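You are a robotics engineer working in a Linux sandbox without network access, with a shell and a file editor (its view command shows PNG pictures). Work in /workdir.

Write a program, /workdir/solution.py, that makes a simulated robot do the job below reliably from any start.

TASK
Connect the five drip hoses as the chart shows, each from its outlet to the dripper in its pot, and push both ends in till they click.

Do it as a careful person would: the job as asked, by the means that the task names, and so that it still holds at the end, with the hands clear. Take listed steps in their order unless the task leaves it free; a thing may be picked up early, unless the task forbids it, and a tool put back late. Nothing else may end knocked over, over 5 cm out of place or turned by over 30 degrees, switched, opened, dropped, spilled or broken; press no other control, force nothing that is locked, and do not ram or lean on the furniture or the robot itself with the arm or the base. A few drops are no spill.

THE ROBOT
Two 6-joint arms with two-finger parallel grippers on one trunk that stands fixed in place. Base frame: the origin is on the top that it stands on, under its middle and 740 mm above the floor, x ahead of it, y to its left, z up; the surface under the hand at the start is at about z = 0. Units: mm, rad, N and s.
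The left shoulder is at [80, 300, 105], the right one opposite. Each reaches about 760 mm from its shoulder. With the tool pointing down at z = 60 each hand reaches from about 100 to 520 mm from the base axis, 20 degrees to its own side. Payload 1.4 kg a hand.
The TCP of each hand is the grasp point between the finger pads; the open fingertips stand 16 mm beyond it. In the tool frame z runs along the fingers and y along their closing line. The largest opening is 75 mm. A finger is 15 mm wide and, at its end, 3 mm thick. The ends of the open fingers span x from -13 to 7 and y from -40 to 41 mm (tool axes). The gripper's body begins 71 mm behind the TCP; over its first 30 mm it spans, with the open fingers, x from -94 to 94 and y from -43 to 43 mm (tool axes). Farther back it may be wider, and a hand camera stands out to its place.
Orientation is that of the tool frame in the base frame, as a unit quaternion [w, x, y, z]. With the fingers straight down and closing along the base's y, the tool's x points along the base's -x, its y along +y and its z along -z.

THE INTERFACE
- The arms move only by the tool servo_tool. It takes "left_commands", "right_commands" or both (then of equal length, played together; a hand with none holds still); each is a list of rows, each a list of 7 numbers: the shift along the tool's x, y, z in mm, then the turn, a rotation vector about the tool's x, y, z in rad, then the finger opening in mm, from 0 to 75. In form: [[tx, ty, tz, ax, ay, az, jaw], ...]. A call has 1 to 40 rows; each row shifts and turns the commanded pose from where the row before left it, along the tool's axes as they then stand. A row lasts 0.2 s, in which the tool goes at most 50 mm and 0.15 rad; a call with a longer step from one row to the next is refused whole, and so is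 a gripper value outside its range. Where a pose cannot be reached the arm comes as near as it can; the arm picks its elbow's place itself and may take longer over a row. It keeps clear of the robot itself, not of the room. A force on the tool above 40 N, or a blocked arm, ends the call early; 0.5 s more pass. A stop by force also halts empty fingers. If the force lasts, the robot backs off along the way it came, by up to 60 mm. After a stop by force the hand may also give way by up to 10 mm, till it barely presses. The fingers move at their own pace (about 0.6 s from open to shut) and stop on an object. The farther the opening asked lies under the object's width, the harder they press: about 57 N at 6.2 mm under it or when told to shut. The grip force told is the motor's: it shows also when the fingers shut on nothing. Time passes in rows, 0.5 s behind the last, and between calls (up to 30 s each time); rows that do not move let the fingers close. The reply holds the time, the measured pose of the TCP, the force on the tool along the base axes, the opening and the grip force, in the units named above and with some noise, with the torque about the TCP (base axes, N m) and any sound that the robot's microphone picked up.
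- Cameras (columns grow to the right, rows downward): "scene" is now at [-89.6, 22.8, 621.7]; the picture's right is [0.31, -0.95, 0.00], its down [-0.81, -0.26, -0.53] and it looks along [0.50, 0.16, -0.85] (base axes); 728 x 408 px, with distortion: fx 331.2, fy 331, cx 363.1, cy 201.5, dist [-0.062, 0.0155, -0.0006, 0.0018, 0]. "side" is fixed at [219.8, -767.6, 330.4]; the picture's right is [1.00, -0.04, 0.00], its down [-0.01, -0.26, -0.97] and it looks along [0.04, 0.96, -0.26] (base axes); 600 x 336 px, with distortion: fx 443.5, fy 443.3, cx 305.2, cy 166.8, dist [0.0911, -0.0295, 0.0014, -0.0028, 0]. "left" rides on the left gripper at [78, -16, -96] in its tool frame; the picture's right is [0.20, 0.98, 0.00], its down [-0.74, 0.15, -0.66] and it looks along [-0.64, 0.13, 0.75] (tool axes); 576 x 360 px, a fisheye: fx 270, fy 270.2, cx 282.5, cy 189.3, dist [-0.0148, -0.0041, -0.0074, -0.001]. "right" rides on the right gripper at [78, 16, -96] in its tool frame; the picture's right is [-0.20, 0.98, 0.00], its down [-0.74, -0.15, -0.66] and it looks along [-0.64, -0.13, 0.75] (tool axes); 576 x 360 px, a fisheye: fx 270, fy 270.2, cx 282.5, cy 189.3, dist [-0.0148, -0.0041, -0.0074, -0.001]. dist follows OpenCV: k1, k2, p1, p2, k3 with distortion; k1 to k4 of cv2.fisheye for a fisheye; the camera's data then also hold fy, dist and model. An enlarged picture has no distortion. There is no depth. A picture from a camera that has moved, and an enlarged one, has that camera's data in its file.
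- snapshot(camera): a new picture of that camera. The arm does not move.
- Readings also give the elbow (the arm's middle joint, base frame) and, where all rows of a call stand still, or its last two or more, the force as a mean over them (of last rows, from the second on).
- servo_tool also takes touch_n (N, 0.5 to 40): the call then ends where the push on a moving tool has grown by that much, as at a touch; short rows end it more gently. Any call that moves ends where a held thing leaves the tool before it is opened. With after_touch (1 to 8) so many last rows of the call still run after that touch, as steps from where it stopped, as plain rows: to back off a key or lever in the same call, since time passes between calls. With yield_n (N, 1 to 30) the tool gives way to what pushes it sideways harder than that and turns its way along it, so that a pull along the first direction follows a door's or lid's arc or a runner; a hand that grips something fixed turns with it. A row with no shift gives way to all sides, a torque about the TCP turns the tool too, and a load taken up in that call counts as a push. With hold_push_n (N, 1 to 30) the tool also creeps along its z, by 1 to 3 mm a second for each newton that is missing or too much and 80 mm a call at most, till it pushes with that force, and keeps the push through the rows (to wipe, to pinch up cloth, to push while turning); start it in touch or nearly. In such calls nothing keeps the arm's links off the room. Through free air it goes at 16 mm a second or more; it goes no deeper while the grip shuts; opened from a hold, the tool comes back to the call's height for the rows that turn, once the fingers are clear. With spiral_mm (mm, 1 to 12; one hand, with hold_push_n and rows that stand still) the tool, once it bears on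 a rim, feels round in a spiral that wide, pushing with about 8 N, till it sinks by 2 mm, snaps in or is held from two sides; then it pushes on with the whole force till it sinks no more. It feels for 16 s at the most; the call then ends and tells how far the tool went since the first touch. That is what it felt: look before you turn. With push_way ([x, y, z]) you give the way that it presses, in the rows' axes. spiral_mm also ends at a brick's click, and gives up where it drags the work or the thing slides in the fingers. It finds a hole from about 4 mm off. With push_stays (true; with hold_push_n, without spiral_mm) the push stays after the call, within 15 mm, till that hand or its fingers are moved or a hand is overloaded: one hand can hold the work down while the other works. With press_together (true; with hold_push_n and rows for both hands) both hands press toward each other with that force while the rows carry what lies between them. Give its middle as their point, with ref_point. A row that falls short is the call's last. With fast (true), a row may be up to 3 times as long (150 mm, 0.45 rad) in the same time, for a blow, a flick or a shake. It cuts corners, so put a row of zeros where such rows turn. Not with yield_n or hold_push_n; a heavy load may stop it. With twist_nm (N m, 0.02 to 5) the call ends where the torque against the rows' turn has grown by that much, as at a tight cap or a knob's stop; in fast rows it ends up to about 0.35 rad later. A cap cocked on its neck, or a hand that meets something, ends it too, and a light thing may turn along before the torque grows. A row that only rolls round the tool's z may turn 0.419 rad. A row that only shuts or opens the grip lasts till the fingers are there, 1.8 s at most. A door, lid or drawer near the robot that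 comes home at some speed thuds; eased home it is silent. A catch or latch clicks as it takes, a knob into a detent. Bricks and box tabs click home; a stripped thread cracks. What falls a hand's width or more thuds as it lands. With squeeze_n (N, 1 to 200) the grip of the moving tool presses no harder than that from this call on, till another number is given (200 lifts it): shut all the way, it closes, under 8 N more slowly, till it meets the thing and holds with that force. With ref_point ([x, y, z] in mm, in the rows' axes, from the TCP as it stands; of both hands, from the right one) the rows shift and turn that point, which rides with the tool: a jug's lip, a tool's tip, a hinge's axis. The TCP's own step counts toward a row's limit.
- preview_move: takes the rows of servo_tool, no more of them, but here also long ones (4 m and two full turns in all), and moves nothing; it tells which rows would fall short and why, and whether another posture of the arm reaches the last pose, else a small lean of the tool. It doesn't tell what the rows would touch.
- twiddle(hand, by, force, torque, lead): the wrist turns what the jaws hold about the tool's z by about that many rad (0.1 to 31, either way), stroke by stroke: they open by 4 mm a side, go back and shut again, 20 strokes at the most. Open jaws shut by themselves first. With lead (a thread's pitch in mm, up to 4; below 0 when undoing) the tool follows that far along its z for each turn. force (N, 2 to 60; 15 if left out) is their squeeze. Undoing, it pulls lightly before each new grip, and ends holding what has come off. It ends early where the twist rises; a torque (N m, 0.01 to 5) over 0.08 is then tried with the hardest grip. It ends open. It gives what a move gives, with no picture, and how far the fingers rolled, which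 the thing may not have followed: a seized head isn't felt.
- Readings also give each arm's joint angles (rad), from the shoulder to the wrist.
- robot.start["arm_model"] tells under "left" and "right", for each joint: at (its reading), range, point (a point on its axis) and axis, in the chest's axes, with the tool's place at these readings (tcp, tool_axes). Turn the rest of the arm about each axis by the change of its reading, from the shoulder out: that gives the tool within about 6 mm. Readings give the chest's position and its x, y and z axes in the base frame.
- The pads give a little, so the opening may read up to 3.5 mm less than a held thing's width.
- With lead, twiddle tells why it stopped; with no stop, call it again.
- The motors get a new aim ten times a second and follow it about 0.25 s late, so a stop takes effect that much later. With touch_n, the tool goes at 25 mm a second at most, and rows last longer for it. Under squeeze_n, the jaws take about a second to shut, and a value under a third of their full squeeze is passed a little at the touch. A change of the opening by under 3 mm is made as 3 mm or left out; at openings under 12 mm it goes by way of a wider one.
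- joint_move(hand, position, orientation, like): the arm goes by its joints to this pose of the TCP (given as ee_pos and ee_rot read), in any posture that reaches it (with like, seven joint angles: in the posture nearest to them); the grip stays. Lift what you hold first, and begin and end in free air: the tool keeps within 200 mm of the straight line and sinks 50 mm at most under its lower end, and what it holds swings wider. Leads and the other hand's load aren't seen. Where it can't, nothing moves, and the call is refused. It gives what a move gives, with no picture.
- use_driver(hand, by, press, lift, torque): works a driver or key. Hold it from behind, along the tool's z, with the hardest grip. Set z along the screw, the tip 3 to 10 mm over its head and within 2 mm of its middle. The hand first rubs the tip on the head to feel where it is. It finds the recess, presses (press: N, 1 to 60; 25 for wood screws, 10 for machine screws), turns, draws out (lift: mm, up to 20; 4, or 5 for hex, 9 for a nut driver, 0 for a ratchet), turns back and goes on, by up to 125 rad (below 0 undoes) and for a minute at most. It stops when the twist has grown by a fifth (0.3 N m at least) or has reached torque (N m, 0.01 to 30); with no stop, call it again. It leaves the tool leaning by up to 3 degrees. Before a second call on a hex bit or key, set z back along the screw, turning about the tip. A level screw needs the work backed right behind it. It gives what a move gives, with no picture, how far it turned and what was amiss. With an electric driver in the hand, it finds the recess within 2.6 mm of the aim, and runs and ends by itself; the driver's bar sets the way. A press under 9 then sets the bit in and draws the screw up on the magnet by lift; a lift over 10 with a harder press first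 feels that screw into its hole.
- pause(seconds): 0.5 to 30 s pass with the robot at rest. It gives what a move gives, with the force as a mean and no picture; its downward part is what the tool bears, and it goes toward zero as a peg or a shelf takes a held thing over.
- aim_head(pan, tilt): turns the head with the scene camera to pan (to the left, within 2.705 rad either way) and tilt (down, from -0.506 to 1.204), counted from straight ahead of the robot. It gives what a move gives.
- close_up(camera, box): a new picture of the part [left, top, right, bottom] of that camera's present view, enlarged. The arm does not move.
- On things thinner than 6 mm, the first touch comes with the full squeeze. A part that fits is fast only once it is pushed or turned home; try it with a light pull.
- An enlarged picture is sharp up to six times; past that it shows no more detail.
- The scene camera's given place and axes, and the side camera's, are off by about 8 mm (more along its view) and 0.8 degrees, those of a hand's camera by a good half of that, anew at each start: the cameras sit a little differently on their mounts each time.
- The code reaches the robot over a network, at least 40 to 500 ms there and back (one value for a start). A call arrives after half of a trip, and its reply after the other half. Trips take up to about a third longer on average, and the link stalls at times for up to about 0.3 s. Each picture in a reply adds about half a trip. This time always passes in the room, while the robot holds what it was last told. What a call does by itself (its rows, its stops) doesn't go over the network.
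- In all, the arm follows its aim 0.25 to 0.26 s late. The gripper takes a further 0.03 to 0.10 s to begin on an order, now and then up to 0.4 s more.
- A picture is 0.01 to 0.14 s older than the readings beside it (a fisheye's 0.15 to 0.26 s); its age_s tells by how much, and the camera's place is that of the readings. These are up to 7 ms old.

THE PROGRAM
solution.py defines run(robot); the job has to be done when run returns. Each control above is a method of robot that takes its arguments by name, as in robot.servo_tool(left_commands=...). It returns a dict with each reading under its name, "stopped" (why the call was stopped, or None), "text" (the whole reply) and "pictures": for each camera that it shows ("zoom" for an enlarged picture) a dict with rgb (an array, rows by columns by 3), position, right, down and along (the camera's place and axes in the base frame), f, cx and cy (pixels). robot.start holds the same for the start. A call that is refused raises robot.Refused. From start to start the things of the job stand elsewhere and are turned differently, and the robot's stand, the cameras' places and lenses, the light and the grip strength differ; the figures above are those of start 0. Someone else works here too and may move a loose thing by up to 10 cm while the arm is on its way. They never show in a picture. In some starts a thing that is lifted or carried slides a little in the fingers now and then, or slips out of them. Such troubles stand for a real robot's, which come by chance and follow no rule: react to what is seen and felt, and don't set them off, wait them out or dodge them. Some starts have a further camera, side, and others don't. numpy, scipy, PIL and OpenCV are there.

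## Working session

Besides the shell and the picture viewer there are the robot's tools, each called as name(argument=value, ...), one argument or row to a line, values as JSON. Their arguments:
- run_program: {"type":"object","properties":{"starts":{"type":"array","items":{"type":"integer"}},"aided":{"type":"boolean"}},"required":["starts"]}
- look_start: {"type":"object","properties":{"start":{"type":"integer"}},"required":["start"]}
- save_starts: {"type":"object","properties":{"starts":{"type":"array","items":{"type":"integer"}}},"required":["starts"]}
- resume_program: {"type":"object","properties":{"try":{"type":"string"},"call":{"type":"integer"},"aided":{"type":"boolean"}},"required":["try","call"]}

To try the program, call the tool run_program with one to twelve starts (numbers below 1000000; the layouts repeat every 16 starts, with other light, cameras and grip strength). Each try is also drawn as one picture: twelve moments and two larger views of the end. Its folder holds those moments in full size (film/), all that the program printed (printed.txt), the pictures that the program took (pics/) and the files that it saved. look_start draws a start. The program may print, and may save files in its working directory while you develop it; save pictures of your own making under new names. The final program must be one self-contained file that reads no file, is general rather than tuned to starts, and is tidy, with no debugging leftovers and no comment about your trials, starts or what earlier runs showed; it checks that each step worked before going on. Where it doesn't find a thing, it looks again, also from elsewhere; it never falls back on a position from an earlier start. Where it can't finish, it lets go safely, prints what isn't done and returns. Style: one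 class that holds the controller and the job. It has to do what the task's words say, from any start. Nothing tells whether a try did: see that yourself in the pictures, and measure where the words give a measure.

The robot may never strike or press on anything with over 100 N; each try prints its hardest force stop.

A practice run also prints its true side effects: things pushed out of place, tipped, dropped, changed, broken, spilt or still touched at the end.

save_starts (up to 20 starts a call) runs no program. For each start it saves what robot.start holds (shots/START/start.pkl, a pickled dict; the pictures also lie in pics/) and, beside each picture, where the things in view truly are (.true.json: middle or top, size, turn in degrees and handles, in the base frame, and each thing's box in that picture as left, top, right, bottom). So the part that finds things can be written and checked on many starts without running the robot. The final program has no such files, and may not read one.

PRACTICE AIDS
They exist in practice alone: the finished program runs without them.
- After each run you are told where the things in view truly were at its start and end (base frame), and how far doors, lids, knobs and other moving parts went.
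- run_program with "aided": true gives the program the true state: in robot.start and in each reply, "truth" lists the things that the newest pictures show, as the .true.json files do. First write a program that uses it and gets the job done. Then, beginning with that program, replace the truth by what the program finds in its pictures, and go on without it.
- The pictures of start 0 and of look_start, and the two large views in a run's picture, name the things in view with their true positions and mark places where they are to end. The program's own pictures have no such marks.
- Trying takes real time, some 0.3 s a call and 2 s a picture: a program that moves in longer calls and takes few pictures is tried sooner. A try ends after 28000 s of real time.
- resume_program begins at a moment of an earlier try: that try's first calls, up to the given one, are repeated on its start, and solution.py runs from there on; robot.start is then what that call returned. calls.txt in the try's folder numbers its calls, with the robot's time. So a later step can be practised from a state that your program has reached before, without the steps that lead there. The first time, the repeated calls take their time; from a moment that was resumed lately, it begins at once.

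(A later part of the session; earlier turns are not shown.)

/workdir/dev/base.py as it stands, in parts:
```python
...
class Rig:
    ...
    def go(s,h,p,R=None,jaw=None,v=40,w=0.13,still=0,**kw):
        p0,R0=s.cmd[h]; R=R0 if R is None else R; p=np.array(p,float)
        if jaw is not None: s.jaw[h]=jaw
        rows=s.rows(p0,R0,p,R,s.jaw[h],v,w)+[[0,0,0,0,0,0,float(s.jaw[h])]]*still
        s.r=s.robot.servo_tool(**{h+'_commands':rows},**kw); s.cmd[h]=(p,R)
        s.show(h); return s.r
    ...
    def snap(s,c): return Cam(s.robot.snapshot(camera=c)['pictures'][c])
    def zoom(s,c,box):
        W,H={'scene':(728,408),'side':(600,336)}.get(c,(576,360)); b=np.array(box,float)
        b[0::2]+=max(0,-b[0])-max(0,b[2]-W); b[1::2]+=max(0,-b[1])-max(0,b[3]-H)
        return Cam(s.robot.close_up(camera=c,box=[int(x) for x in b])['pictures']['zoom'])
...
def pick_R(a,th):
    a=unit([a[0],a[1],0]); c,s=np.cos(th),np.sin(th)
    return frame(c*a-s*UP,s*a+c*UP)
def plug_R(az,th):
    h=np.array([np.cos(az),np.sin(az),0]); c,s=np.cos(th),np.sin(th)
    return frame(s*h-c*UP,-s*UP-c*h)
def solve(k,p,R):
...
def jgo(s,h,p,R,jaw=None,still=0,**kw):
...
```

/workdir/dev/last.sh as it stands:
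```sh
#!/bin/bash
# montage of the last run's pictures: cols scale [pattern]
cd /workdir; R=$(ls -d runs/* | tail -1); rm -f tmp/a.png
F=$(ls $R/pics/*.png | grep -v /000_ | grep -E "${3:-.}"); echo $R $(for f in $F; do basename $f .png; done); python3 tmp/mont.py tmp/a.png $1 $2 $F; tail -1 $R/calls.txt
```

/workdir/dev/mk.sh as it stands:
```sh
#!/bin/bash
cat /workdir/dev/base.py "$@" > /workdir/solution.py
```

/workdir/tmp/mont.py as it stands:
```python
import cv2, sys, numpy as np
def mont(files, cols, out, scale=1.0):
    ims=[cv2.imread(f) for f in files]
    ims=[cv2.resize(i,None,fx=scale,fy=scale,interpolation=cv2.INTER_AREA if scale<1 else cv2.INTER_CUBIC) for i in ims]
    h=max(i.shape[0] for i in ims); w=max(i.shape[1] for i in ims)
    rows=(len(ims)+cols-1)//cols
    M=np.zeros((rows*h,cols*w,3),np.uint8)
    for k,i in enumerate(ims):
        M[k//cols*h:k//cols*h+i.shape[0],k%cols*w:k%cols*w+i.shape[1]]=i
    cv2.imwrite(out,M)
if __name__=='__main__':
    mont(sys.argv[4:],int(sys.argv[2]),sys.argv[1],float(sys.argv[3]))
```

resume_program(
  try="013_start0",
  call=67,
  aided=true,
)

```text
start 0: the program ran to its end; ended at 87 s after 21 calls; force stops 0; side effects: none; picture: runs/014_start0/film.png
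truly, at the start (base frame, mm): green drip hose middle [222.0, 130.0, 3.0]; green hose connector middle [216.0, 356.0, 6.0], turned -179.0 degrees; green hose connector middle [226.0, -96.0, 6.0], turned -172.0 degrees; black drip hose middle [290.0, 157.0, 3.0]; black hose connector middle [266.0, 382.0, 6.0], turned -175.0 degrees; black hose connector middle [313.0, -69.0, 6.0], turned -175.0 degrees; white drip hose middle [122.0, 111.0, 3.0]; white hose connector middle [154.0, 335.0, 6.0], turned 171.0 degrees; white hose connector middle [90.0, -114.0, 6.0], turned 172.0 degrees; brown drip hose middle [288.0, 37.0, 3.0]; brown hose connector middle [268.0, 263.0, 6.0], turned -175.0 degrees; brown hose connector middle [308.0, -188.0, 6.0], turned -175.0 degrees; grey drip hose middle [196.0, 32.0, 3.0]; grey hose connector middle [122.0, 246.0, 6.0], turned -89.0 degrees; grey hose connector middle [262.0, -184.0, 6.0], turned -164.0 degrees; red orchid pot middle [406.0, 342.0, 74.0], turned -89.0 degrees
truly, at the end (base frame, mm): green drip hose middle [222.0, 130.0, 3.0]; green hose connector middle [216.0, 356.0, 6.0], turned -179.0 degrees; green hose connector middle [226.0, -96.0, 6.0], turned -172.0 degrees; black drip hose middle [290.0, 157.0, 3.0]; black hose connector middle [266.0, 382.0, 6.0], turned -174.0 degrees; black hose connector middle [313.0, -69.0, 6.0], turned -174.0 degrees; white drip hose middle [122.0, 111.0, 3.0]; white hose connector middle [154.0, 335.0, 6.0], turned 171.0 degrees; white hose connector middle [90.0, -114.0, 6.0], turned 172.0 degrees; brown drip hose middle [337.0, 124.0, 47.0]; brown hose connector middle [267.0, 264.0, 6.0], turned 161.0 degrees; brown hose connector middle [375.0, 30.0, 53.0], turned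 -150.0 degrees; grey drip hose middle [196.0, 32.0, 3.0]; grey hose connector middle [122.0, 246.0, 6.0], turned -89.0 degrees; grey hose connector middle [262.0, -184.0, 6.0], turned -164.0 degrees; red orchid pot middle [406.0, 342.0, 74.0], turned -89.0 degrees
10 [360.5  31.1  74.7] [0.9, 1.4, 11.4] ([375.0, 31.0, 58.0], -150.0, 3) [ 0.05  0.04  0.07 -0.01] []
12 [360.5  30.9  74.2] [0.2, 0.9, 11.0] ([375.0, 31.0, 58.0], -150.0, 3) [ 0.06  0.05  0.08 -0.02] []
14 [359.8  30.4  73.6] [-0.2, -0.4, 14.4] ([375.0, 31.0, 58.0], -150.0, 3) [ 0.08  0.06  0.1  -0.02] []
16 [359.3  30.   72.8] [-0.4, -1.9, 15.2] ([375.0, 31.0, 58.0], -150.0, 3) [ 0.09  0.06  0.11 -0.02] []
18 [358.9  29.9  72. ] [0.1, 1.6, 18.3] ([375.0, 31.0, 57.0], -150.0, 3) [ 0.1   0.07  0.13 -0.03] []
20 [358.1  28.6  70.1] [0.6, 0.7, 19.9] ([375.0, 31.0, 57.0], -150.0, 3) [ 0.11  0.08  0.14 -0.03] []
22 [357.3  28.4  68.8] [-1.2, -0.2, 20.9] ([375.0, 31.0, 57.0], -150.0, 3) [ 0.12  0.09  0.15 -0.03] []
24 [357.3  28.3  65.3] [-0.5, 1.2, 23.2] ([375.0, 30.0, 54.0], -150.0, 3) [ 0.13  0.1   0.17 -0.03] ['heard: snap']
['chest axes', 'head pan, tilt', 'heard', 'stops so far', 'truth', 'pictures']
 right t 82.5 p [362.5  30.4  71.6] err [ 1.  -0.4  0.1] [ 0.03  0.01 -0.11] F [0.4, 1.5, 0.5] w 30.0 0.1 q [0.86 0.44 1.51 0.74 1.73 0.28] None []
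([375.0, 30.0, 53.0], -150.0, 3)
 right t 84.5 p [306.2  -2.  120.4] err [ 4.7  2.2 -1.1] [0.41 0.18 0.63] F [1.6, 2.2, 0.2] w 30.0 0.1 q [0.92 0.19 1.66 0.85 1.75 0.33] None []
 right t 86.8 p [ 244.8 -202.8  153.6] err [3.3 1.4 2.1] [ 0.   -0.75 -0.14] F [1.4, 1.1, 1.5] w 30.0 0.0 q [ 0.5  -0.52  2.12  1.06  1.58 -0.05] None []
```

```bash
cd /workdir; dev/last.sh 3 0.8 'zoom|side|scene'
```

```text
runs/014_start0 082_side 094_zoom 095_side 101_zoom 105_side 106_zoom
88 87.2 s close_up
```

View /workdir/tmp/a.png

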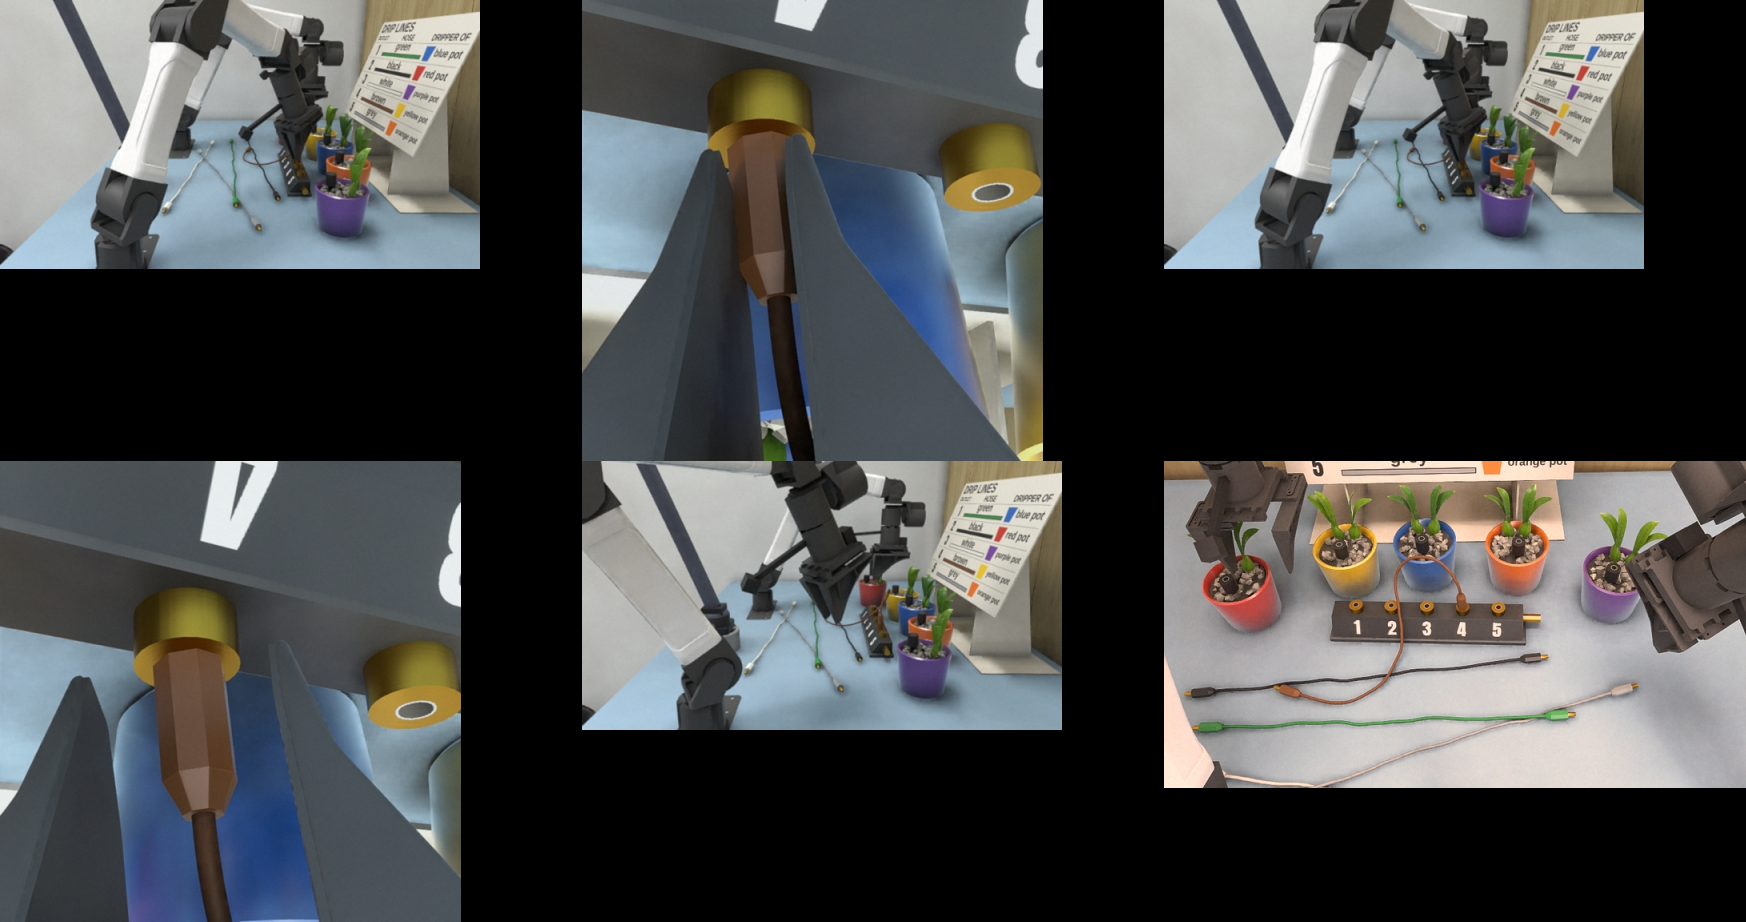

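```bash
cd /workdir
cat > dev/e6.py <<'E'
def run(robot):
    import pickle
    g=Rig(robot); L=[]; rng=np.random.default_rng(1)
    robot.aim_head(pan=0.0,tilt=0.95)
    for h,s in(('left',1),('right',-1)):
        g.go(h,g.cmd[h][0]+[0,0,25]); g.jgo(h,[330,s*300,190],plug_R(0,np.radians(30))); g.jgo(h,[180,s*520,190],plug_R(s*1.0,np.radians(30)))
    c=g.snap('scene')
    def rec(tag,p):
        L.append((tag,{k:v for k,v in p.items() if k!='rgb'},{k:v for k,v in g.r.items() if k not in('pictures','text')}))
    for b in ([140,120,330,260],[270,120,460,260],[400,120,590,260]):
        g.zoom('scene',b)
    for h,s in(('left',1),('right',-1)):
        poses=[]
        for (x,y,z,az,th) in [(300,200,200,0,25),(330,60,200,-30,30),(380,0,230,-40,45),(330,100,180,-60,40),(330,0,170,0,45),(400,-60,190,-20,60),(400,60,190,10,62),(330,130,180,-30,62),(300,-50,160,-50,50),(260,100,160,20,35)]:
            poses.append(([x,s*y,z],plug_R(np.radians(az*s),np.radians(th))))
        for (x,y,z,az,th) in [(250,100,120,130,80),(270,150,110,90,70),(250,250,120,90,65),(250,300,130,70,65),(270,200,80,90,62),(280,120,70,110,62),(220,200,120,180,85),(200,100,130,150,90)]:
            a=np.radians(az*s); poses.append(([x,s*y,z],pick_R([np.cos(a),np.sin(a)],np.radians(th))))
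        for p,R in poses:
            if solve(g.kin[h],np.array(p,float),R)[1]>0.5: print('skip',p); continue
            g.jgo(h,p,R,still=1); rec(h,robot.snapshot(camera=h)['pictures'][h])
        g.jgo(h,[250,s*300,170],plug_R(0,np.radians(20))); g.jgo(h,[180,s*520,190],plug_R(s*1.0,np.radians(30)))
    pickle.dump((L,{k:v for k,v in robot.start.items() if k!='pictures'}),open('cal.pkl','wb'))
    print('-'*1500)
E
dev/mk.sh dev/e6.py
```

```text
(no output)
```

run_program(
  starts=[0,1,2,19],
  aided=true,
)

```text
start 0: the program ran to its end; ended at 99 s after 83 calls; force stops 0; side effects: none; picture: runs/015_start0/film.png
truly, at the start (base frame, mm): green drip hose middle [222.0, 130.0, 3.0]; green hose connector middle [216.0, 356.0, 6.0], turned -179.0 degrees; green hose connector middle [226.0, -96.0, 6.0], turned -172.0 degrees; black drip hose middle [290.0, 157.0, 3.0]; black hose connector middle [266.0, 382.0, 6.0], turned -175.0 degrees; black hose connector middle [313.0, -69.0, 6.0], turned -175.0 degrees; white drip hose middle [122.0, 111.0, 3.0]; white hose connector middle [154.0, 335.0, 6.0], turned 171.0 degrees; white hose connector middle [90.0, -114.0, 6.0], turned 172.0 degrees; brown drip hose middle [288.0, 37.0, 3.0]; brown hose connector middle [268.0, 263.0, 6.0], turned -175.0 degrees; brown hose connector middle [308.0, -188.0, 6.0], turned -175.0 degrees; grey drip hose middle [196.0, 32.0, 3.0]; grey hose connector middle [122.0, 246.0, 6.0], turned -89.0 degrees; grey hose connector middle [262.0, -184.0, 6.0], turned -164.0 degrees; red orchid pot middle [406.0, 342.0, 74.0], turned -89.0 degrees
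truly, at the end (base frame, mm): green drip hose middle [222.0, 130.0, 3.0]; green hose connector middle [216.0, 356.0, 6.0], turned -179.0 degrees; green hose connector middle [226.0, -96.0, 6.0], turned -172.0 degrees; black drip hose middle [290.0, 157.0, 3.0]; black hose connector middle [266.0, 382.0, 6.0], turned -175.0 degrees; black hose connector middle [313.0, -69.0, 6.0], turned -175.0 degrees; white drip hose middle [122.0, 111.0, 3.0]; white hose connector middle [154.0, 335.0, 6.0], turned 171.0 degrees; white hose connector middle [90.0, -114.0, 6.0], turned 172.0 degrees; brown drip hose middle [288.0, 37.0, 3.0]; brown hose connector middle [268.0, 263.0, 6.0], turned -175.0 degrees; brown hose connector middle [308.0, -188.0, 6.0], turned -175.0 degrees; grey drip hose middle [196.0, 32.0, 3.0]; grey hose connector middle [122.0, 246.0, 6.0], turned -89.0 degrees; grey hose connector middle [262.0, -184.0, 6.0], turned -164.0 degrees; red orchid pot middle [406.0, 342.0, 74.0], turned -89.0 degrees
86.9 p [ 250.  -297.7  130.3] err [0.01 2.3  0.31] [ 0.03  0.55 -0.26] F [1.0, 2.2, 1.4] w 74.9 0.0 q [ 0.6  -0.29  2.19  1.37  1.99 -1.29] None []
zmin 79 right t 88.8 p [ 269.2 -203.3   83.1] err [-0.79 -3.29  3.13] [-0.15 -0.39  0.43] F [-2.7, -3.3, -0.5] w 74.9 0.0 q [ 0.8   0.25  1.89  1.36  1.91 -0.71] None []
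skip [280, -120, 70]
zmin 79 right t 92.4 p [ 222.3 -200.3  119.3] err [ 2.3 -0.3 -0.7] [-0.54 -0.07  0.71] F [1.6, 1.3, 0.4] w 74.9 0.1 q [ 0.43 -0.09  1.95  1.36  1.54  0.42] None []
zmin 119 right t 94.4 p [ 196.7 -103.2  129.2] err [-3.29 -3.19 -0.8 ] [-0.18  0.67 -0.34] F [-0.9, -2.9, -1.8] w 74.9 0.2 q [0.89 0.04 1.77 1.34 1.56 0.37] None []
zmin 130 right t 96.5 p [ 248.3 -300.3  170.9] err [-1.7 -0.3  0.9] [-0.09  0.42 -0.13] F [1.8, 1.9, 3.2] w 74.9 0.1 q [ 0.   -0.45  1.98  1.26  1.57  0.  ] None []
zmin 169 right t 98.8 p [ 177.6 -518.1  186.8] err [-2.4  1.9 -3.2] [ 0.77  0.52 -0.23] F [0.6, 2.4, -3.5] w 74.9 0.1 q [-1.09 -0.36  1.91  1.09  1.53 -0.08] None []
------------------------------------------------------------------------------------------------------------------------------------------------------------------------------------------------------------------------------------------------------------------------------------------------------------------------------------------------------------------------------------------------------------------------------------------------------------------------------------------------------------------------------------------------------------------------------------------------------------------------------------------------------------------------------------------------------------------------------------------------------------------------------------------------------------------------------------------------------------------------------------------------------------------------------------------------------------------------------------------------------------------------------------------------------------------------------------------------------------------------------------------------------------------------------------------------------------------------------------------------------------------------------------------------------------------------------------------------------------------------------------------------------------------------------------------------------------------------------------------------------------------------------------------------------------

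start 1: the program ran to its end; ended at 106 s after 83 calls; force stops 0; side effects: none; picture: runs/015_start1/film.png
truly, at the start (base frame, mm): green drip hose middle [296.0, -71.0, 3.0]; green hose connector middle [284.0, 155.0, 6.0], turned -178.0 degrees; green hose connector middle [307.0, -297.0, 6.0], turned -178.0 degrees; black drip hose middle [379.0, -10.0, 6.0]; black hose connector middle [405.0, 208.0, 6.0], turned 175.0 degrees; black hose connector middle [369.0, -221.0, 7.0], turned -39.0 degrees; white drip hose middle [263.0, 47.0, 3.0]; white hose connector middle [232.0, 271.0, 6.0], turned -173.0 degrees; white hose connector middle [283.0, -179.0, 6.0], turned 178.0 degrees; brown drip hose middle [343.0, -79.0, 3.0]; brown hose connector middle [323.0, 146.0, 6.0], turned -178.0 degrees; brown hose connector middle [363.0, -305.0, 6.0], turned 176.0 degrees; grey drip hose middle [199.0, -7.0, 3.0]; grey hose connector middle [140.0, 211.0, 6.0], turned -165.0 degrees; grey hose connector middle [258.0, -226.0, 6.0], turned -165.0 degrees; red orchid pot middle [489.0, 232.0, 74.0], turned -72.0 degrees
truly, at the end (base frame, mm): green drip hose middle [296.0, -71.0, 3.0]; green hose connector middle [284.0, 155.0, 6.0], turned -178.0 degrees; green hose connector middle [307.0, -297.0, 6.0], turned -178.0 degrees; black drip hose middle [379.0, -10.0, 6.0]; black hose connector middle [405.0, 208.0, 6.0], turned 175.0 degrees; black hose connector middle [369.0, -221.0, 7.0], turned -39.0 degrees; white drip hose middle [263.0, 47.0, 3.0]; white hose connector middle [232.0, 271.0, 6.0], turned -173.0 degrees; white hose connector middle [283.0, -179.0, 6.0], turned 178.0 degrees; brown drip hose middle [343.0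, -79.0, 3.0]; brown hose connector middle [323.0, 146.0, 6.0], turned -178.0 degrees; brown hose connector middle [363.0, -305.0, 6.0], turned 176.0 degrees; grey drip hose middle [199.0, -7.0, 3.0]; grey hose connector middle [140.0, 211.0, 6.0], turned -165.0 degrees; grey hose connector middle [258.0, -226.0, 6.0], turned -165.0 degrees; purple orchid pot middle [508.0, -277.0, 74.0], turned -85.0 degrees
 p [ 248.4 -297.8  130.5] err [-1.59  2.2   0.51] [ 0.14  0.47 -0.33] F [1.7, 2.1, 2.0] w 75.0 0.0 q [ 0.61 -0.29  2.19  1.37  1.98 -1.28] None []
zmin 79 right t 95.6 p [ 271.6 -202.    80.1] err [ 1.61 -1.99  0.13] [ 0.01 -0.27  0.24] F [-2.0, -2.3, -0.2] w 75.0 0.0 q [ 0.8   0.27  1.89  1.35  1.91 -0.72] None []
skip [280, -120, 70]
zmin 79 right t 99.3 p [ 222.6 -199.6  120.2] err [2.6 0.4 0.2] [-0.42 -0.3   0.94] F [1.1, 1.5, 0.8] w 75.0 0.0 q [ 0.44 -0.09  1.95  1.36  1.54  0.42] None []
zmin 119 right t 101.4 p [ 195.4 -102.4  130.9] err [-4.59 -2.39  0.9 ] [-0.04  0.59 -0.57] F [-2.0, -3.9, -3.1] w 75.0 0.1 q [0.9  0.04 1.77 1.34 1.56 0.38] None []
zmin 130 right t 103.7 p [ 248.4 -298.6  171.6] err [-1.6  1.4  1.6] [-0.21  0.42 -0.15] F [1.3, -0.3, 2.1] w 75.0 0.1 q [ 0.01 -0.44  1.98  1.27  1.58  0.01] None []
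zmin 169 right t 106.0 p [ 180.4 -517.7  187.2] err [ 0.4  2.3 -2.8] [ 0.67  0.45 -0.03] F [0.3, 3.6, -2.8] w 75.0 0.0 q [-1.08 -0.36  1.91  1.09  1.54 -0.07] None []
------------------------------------------------------------------------------------------------------------------------------------------------------------------------------------------------------------------------------------------------------------------------------------------------------------------------------------------------------------------------------------------------------------------------------------------------------------------------------------------------------------------------------------------------------------------------------------------------------------------------------------------------------------------------------------------------------------------------------------------------------------------------------------------------------------------------------------------------------------------------------------------------------------------------------------------------------------------------------------------------------------------------------------------------------------------------------------------------------------------------------------------------------------------------------------------------------------------------------------------------------------------------------------------------------------------------------------------------------------------------------------------------------------------------------------------------------------------------------------------------------------------------------------------------------------

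start 2: the program ran to its end; ended at 101 s after 83 calls; force stops 0; side effects: none; picture: runs/015_start2/film.png
truly, at the start (base frame, mm): green drip hose middle [273.0, -61.0, 3.0]; green hose connector middle [276.0, 165.0, 6.0], turned -173.0 degrees; green hose connector middle [289.0, -287.0, 6.0], turned -174.0 degrees; black drip hose middle [292.0, 36.0, 3.0]; black hose connector middle [256.0, 257.0, 6.0], turned -177.0 degrees; black hose connector middle [328.0, -186.0, 6.0], turned -172.0 degrees; white drip hose middle [229.0, -59.0, 3.0]; white hose connector middle [200.0, 164.0, 6.0], turned -174.0 degrees; white hose connector middle [248.0, -283.0, 6.0], turned -172.0 degrees; brown drip hose middle [232.0, 95.0, 4.0]; brown hose connector middle [252.0, 320.0, 6.0], turned 174.0 degrees; brown hose connector middle [201.0, -128.0, 6.0], turned 177.0 degrees; grey drip hose middle [120.0, 84.0, 3.0]; grey hose connector middle [183.0, 301.0, 6.0], turned 163.0 degrees; grey hose connector middle [57.0, -134.0, 6.0], turned 163.0 degrees; red orchid pot middle [388.0, 339.0, 74.0], turned -90.0 degrees
truly, at the end (base frame, mm): green drip hose middle [273.0, -61.0, 3.0]; green hose connector middle [276.0, 165.0, 6.0], turned -173.0 degrees; green hose connector middle [289.0, -287.0, 6.0], turned -174.0 degrees; black drip hose middle [292.0, 36.0, 3.0]; black hose connector middle [256.0, 257.0, 6.0], turned -177.0 degrees; black hose connector middle [328.0, -186.0, 6.0], turned -172.0 degrees; white drip hose middle [229.0, -59.0, 3.0]; white hose connector middle [200.0, 164.0, 6.0], turned -174.0 degrees; white hose connector middle [248.0, -283.0, 6.0], turned -172.0 degrees; brown drip hose middle [232.0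, 95.0, 4.0]; brown hose connector middle [252.0, 320.0, 6.0], turned 174.0 degrees; brown hose connector middle [201.0, -128.0, 6.0], turned 177.0 degrees; grey drip hose middle [120.0, 84.0, 3.0]; grey hose connector middle [183.0, 301.0, 6.0], turned 163.0 degrees; grey hose connector middle [57.0, -134.0, 6.0], turned 163.0 degrees; red orchid pot middle [388.0, 339.0, 74.0], turned -90.0 degrees
p [ 249.7 -297.   130.8] err [-0.29  3.    0.81] [ 0.14  0.33 -0.2 ] F [1.0, 1.6, 1.1] w 75.0 0.1 q [ 0.61 -0.29  2.19  1.37  1.99 -1.28] None []
zmin 79 right t 90.7 p [ 267.7 -204.2   82.9] err [-2.29 -4.19  2.93] [-0.74  0.16  0.29] F [-1.9, -3.2, 0.0] w 75.0 0.0 q [ 0.8   0.26  1.89  1.37  1.91 -0.71] None []
skip [280, -120, 70]
zmin 79 right t 94.3 p [ 221.2 -200.   119.4] err [ 1.2 -0.  -0.6] [-0.42  0.04  0.82] F [0.6, 0.8, -0.3] w 75.0 0.2 q [ 0.43 -0.09  1.95  1.36  1.54  0.42] None []
zmin 119 right t 96.2 p [ 195.8 -102.8  129.1] err [-4.19 -2.79 -0.9 ] [-0.35  0.86 -0.45] F [-1.0, -2.3, -1.1] w 75.0 0.0 q [0.9  0.04 1.77 1.35 1.56 0.38] None []
zmin 130 right t 98.3 p [ 249.6 -298.4  170.7] err [-0.4  1.6  0.7] [-0.23  0.42 -0.04] F [2.5, -0.7, 2.1] w 75.0 0.1 q [ 0.01 -0.44  1.98  1.26  1.58  0.01] None []
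zmin 169 right t 100.7 p [ 178.4 -516.4  188.9] err [-1.6  3.6 -1.1] [ 0.57  0.51 -0.05] F [0.0, 0.2, -2.4] w 75.0 0.1 q [-1.08 -0.37  1.9   1.1   1.53 -0.07] None []
------------------------------------------------------------------------------------------------------------------------------------------------------------------------------------------------------------------------------------------------------------------------------------------------------------------------------------------------------------------------------------------------------------------------------------------------------------------------------------------------------------------------------------------------------------------------------------------------------------------------------------------------------------------------------------------------------------------------------------------------------------------------------------------------------------------------------------------------------------------------------------------------------------------------------------------------------------------------------------------------------------------------------------------------------------------------------------------------------------------------------------------------------------------------------------------------------------------------------------------------------------------------------------------------------------------------------------------------------------------------------------------------------------------------------------------------------------------------------------------------------------------------------------------------------------

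start 19: the program ran to its end; ended at 96 s after 83 calls; force stops 0; side effects: none; picture: runs/015_start19/film.png
truly, at the start (base frame, mm): green drip hose middle [276.0, -13.0, 3.0]; green hose connector middle [278.0, 213.0, 6.0], turned 179.0 degrees; green hose connector middle [273.0, -240.0, 6.0], turned -103.0 degrees; black drip hose middle [356.0, -48.0, 3.0]; black hose connector middle [352.0, 179.0, 6.0], turned -180.0 degrees; black hose connector middle [360.0, -274.0, 6.0], turned -180.0 degrees; white drip hose middle [264.0, -146.0, 3.0]; white hose connector middle [214.0, 75.0, 6.0], turned -166.0 degrees; white hose connector middle [316.0, -367.0, 6.0], turned -166.0 degrees; brown drip hose middle [300.0, -97.0, 4.0]; brown hose connector middle [318.0, 128.0, 6.0], turned 176.0 degrees; brown hose connector middle [281.0, -323.0, 6.0], turned -171.0 degrees; grey drip hose middle [217.0, -169.0, 3.0]; grey hose connector middle [177.0, 54.0, 6.0], turned -170.0 degrees; grey hose connector middle [257.0, -392.0, 6.0], turned -170.0 degrees; purple orchid pot middle [473.0, -339.0, 74.0], turned -101.0 degrees
truly, at the end (base frame, mm): green drip hose middle [276.0, -13.0, 3.0]; green hose connector middle [278.0, 213.0, 6.0], turned 179.0 degrees; green hose connector middle [273.0, -240.0, 6.0], turned -103.0 degrees; black drip hose middle [356.0, -48.0, 3.0]; black hose connector middle [352.0, 179.0, 6.0], turned -180.0 degrees; black hose connector middle [360.0, -274.0, 6.0], turned -180.0 degrees; white drip hose middle [264.0, -146.0, 3.0]; white hose connector middle [214.0, 75.0, 6.0], turned -166.0 degrees; white hose connector middle [316.0, -367.0, 6.0], turned -166.0 degrees; brown drip hose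 middle [300.0, -97.0, 4.0]; brown hose connector middle [318.0, 128.0, 6.0], turned 176.0 degrees; brown hose connector middle [281.0, -323.0, 6.0], turned -171.0 degrees; grey drip hose middle [217.0, -169.0, 3.0]; grey hose connector middle [177.0, 54.0, 6.0], turned -170.0 degrees; grey hose connector middle [257.0, -392.0, 6.0], turned -170.0 degrees; purple orchid pot middle [473.0, -339.0, 74.0], turned -101.0 degrees
 84.6 p [ 247.5 -297.5  129. ] err [-2.49  2.5  -0.99] [ 0.2   0.45 -0.06] F [0.8, 2.3, 0.9] w 75.0 0.0 q [ 0.61 -0.3   2.2   1.37  1.98 -1.28] None []
zmin 79 right t 86.4 p [ 268.5 -205.8   79.9] err [-1.49 -5.79 -0.07] [-0.74  0.28  0.1 ] F [-2.4, -3.5, -0.7] w 75.0 0.1 q [ 0.79  0.26  1.9   1.35  1.91 -0.72] None []
skip [280, -120, 70]
zmin 79 right t 89.8 p [ 223.1 -198.4  120.2] err [3.1 1.6 0.2] [-0.09 -0.64  0.58] F [1.1, 1.2, 0.7] w 75.0 0.1 q [ 0.44 -0.09  1.95  1.35  1.54  0.43] None []
zmin 119 right t 91.7 p [ 197.5 -103.9  129.8] err [-2.49 -3.89 -0.2 ] [-0.04  0.59 -0.57] F [-1.3, -2.0, -1.2] w 75.0 0.0 q [0.89 0.04 1.77 1.34 1.56 0.37] None []
zmin 130 right t 93.7 p [ 249.8 -300.9  170.8] err [-0.2 -0.9  0.8] [-0.17  0.08 -0.38] F [0.8, 0.4, 2.2] w 75.0 0.2 q [-0.   -0.44  1.98  1.26  1.57  0.  ] None []
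zmin 169 right t 95.9 p [ 178.5 -515.5  185.5] err [-1.5  4.5 -4.5] [ 0.83  0.33 -0.34] F [0.0, 2.2, 0.1] w 75.0 0.0 q [-1.08 -0.37  1.92  1.09  1.53 -0.07] None []
------------------------------------------------------------------------------------------------------------------------------------------------------------------------------------------------------------------------------------------------------------------------------------------------------------------------------------------------------------------------------------------------------------------------------------------------------------------------------------------------------------------------------------------------------------------------------------------------------------------------------------------------------------------------------------------------------------------------------------------------------------------------------------------------------------------------------------------------------------------------------------------------------------------------------------------------------------------------------------------------------------------------------------------------------------------------------------------------------------------------------------------------------------------------------------------------------------------------------------------------------------------------------------------------------------------------------------------------------------------------------------------------------------------------------------------------------------------------------------------------------------------------------------------------------------
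```

```bash
cd /workdir; ls runs | tail -4;  grep -c skip runs/01[5-8]*/printed.txt; grep -h stopped runs/01[5-8]*/printed.txt | cut -c1-200 | head
```

```text
015_start0
015_start1
015_start19
015_start2
runs/015_start0/printed.txt:2
runs/015_start1/printed.txt:2
runs/015_start19/printed.txt:2
runs/015_start2/printed.txt:2
```

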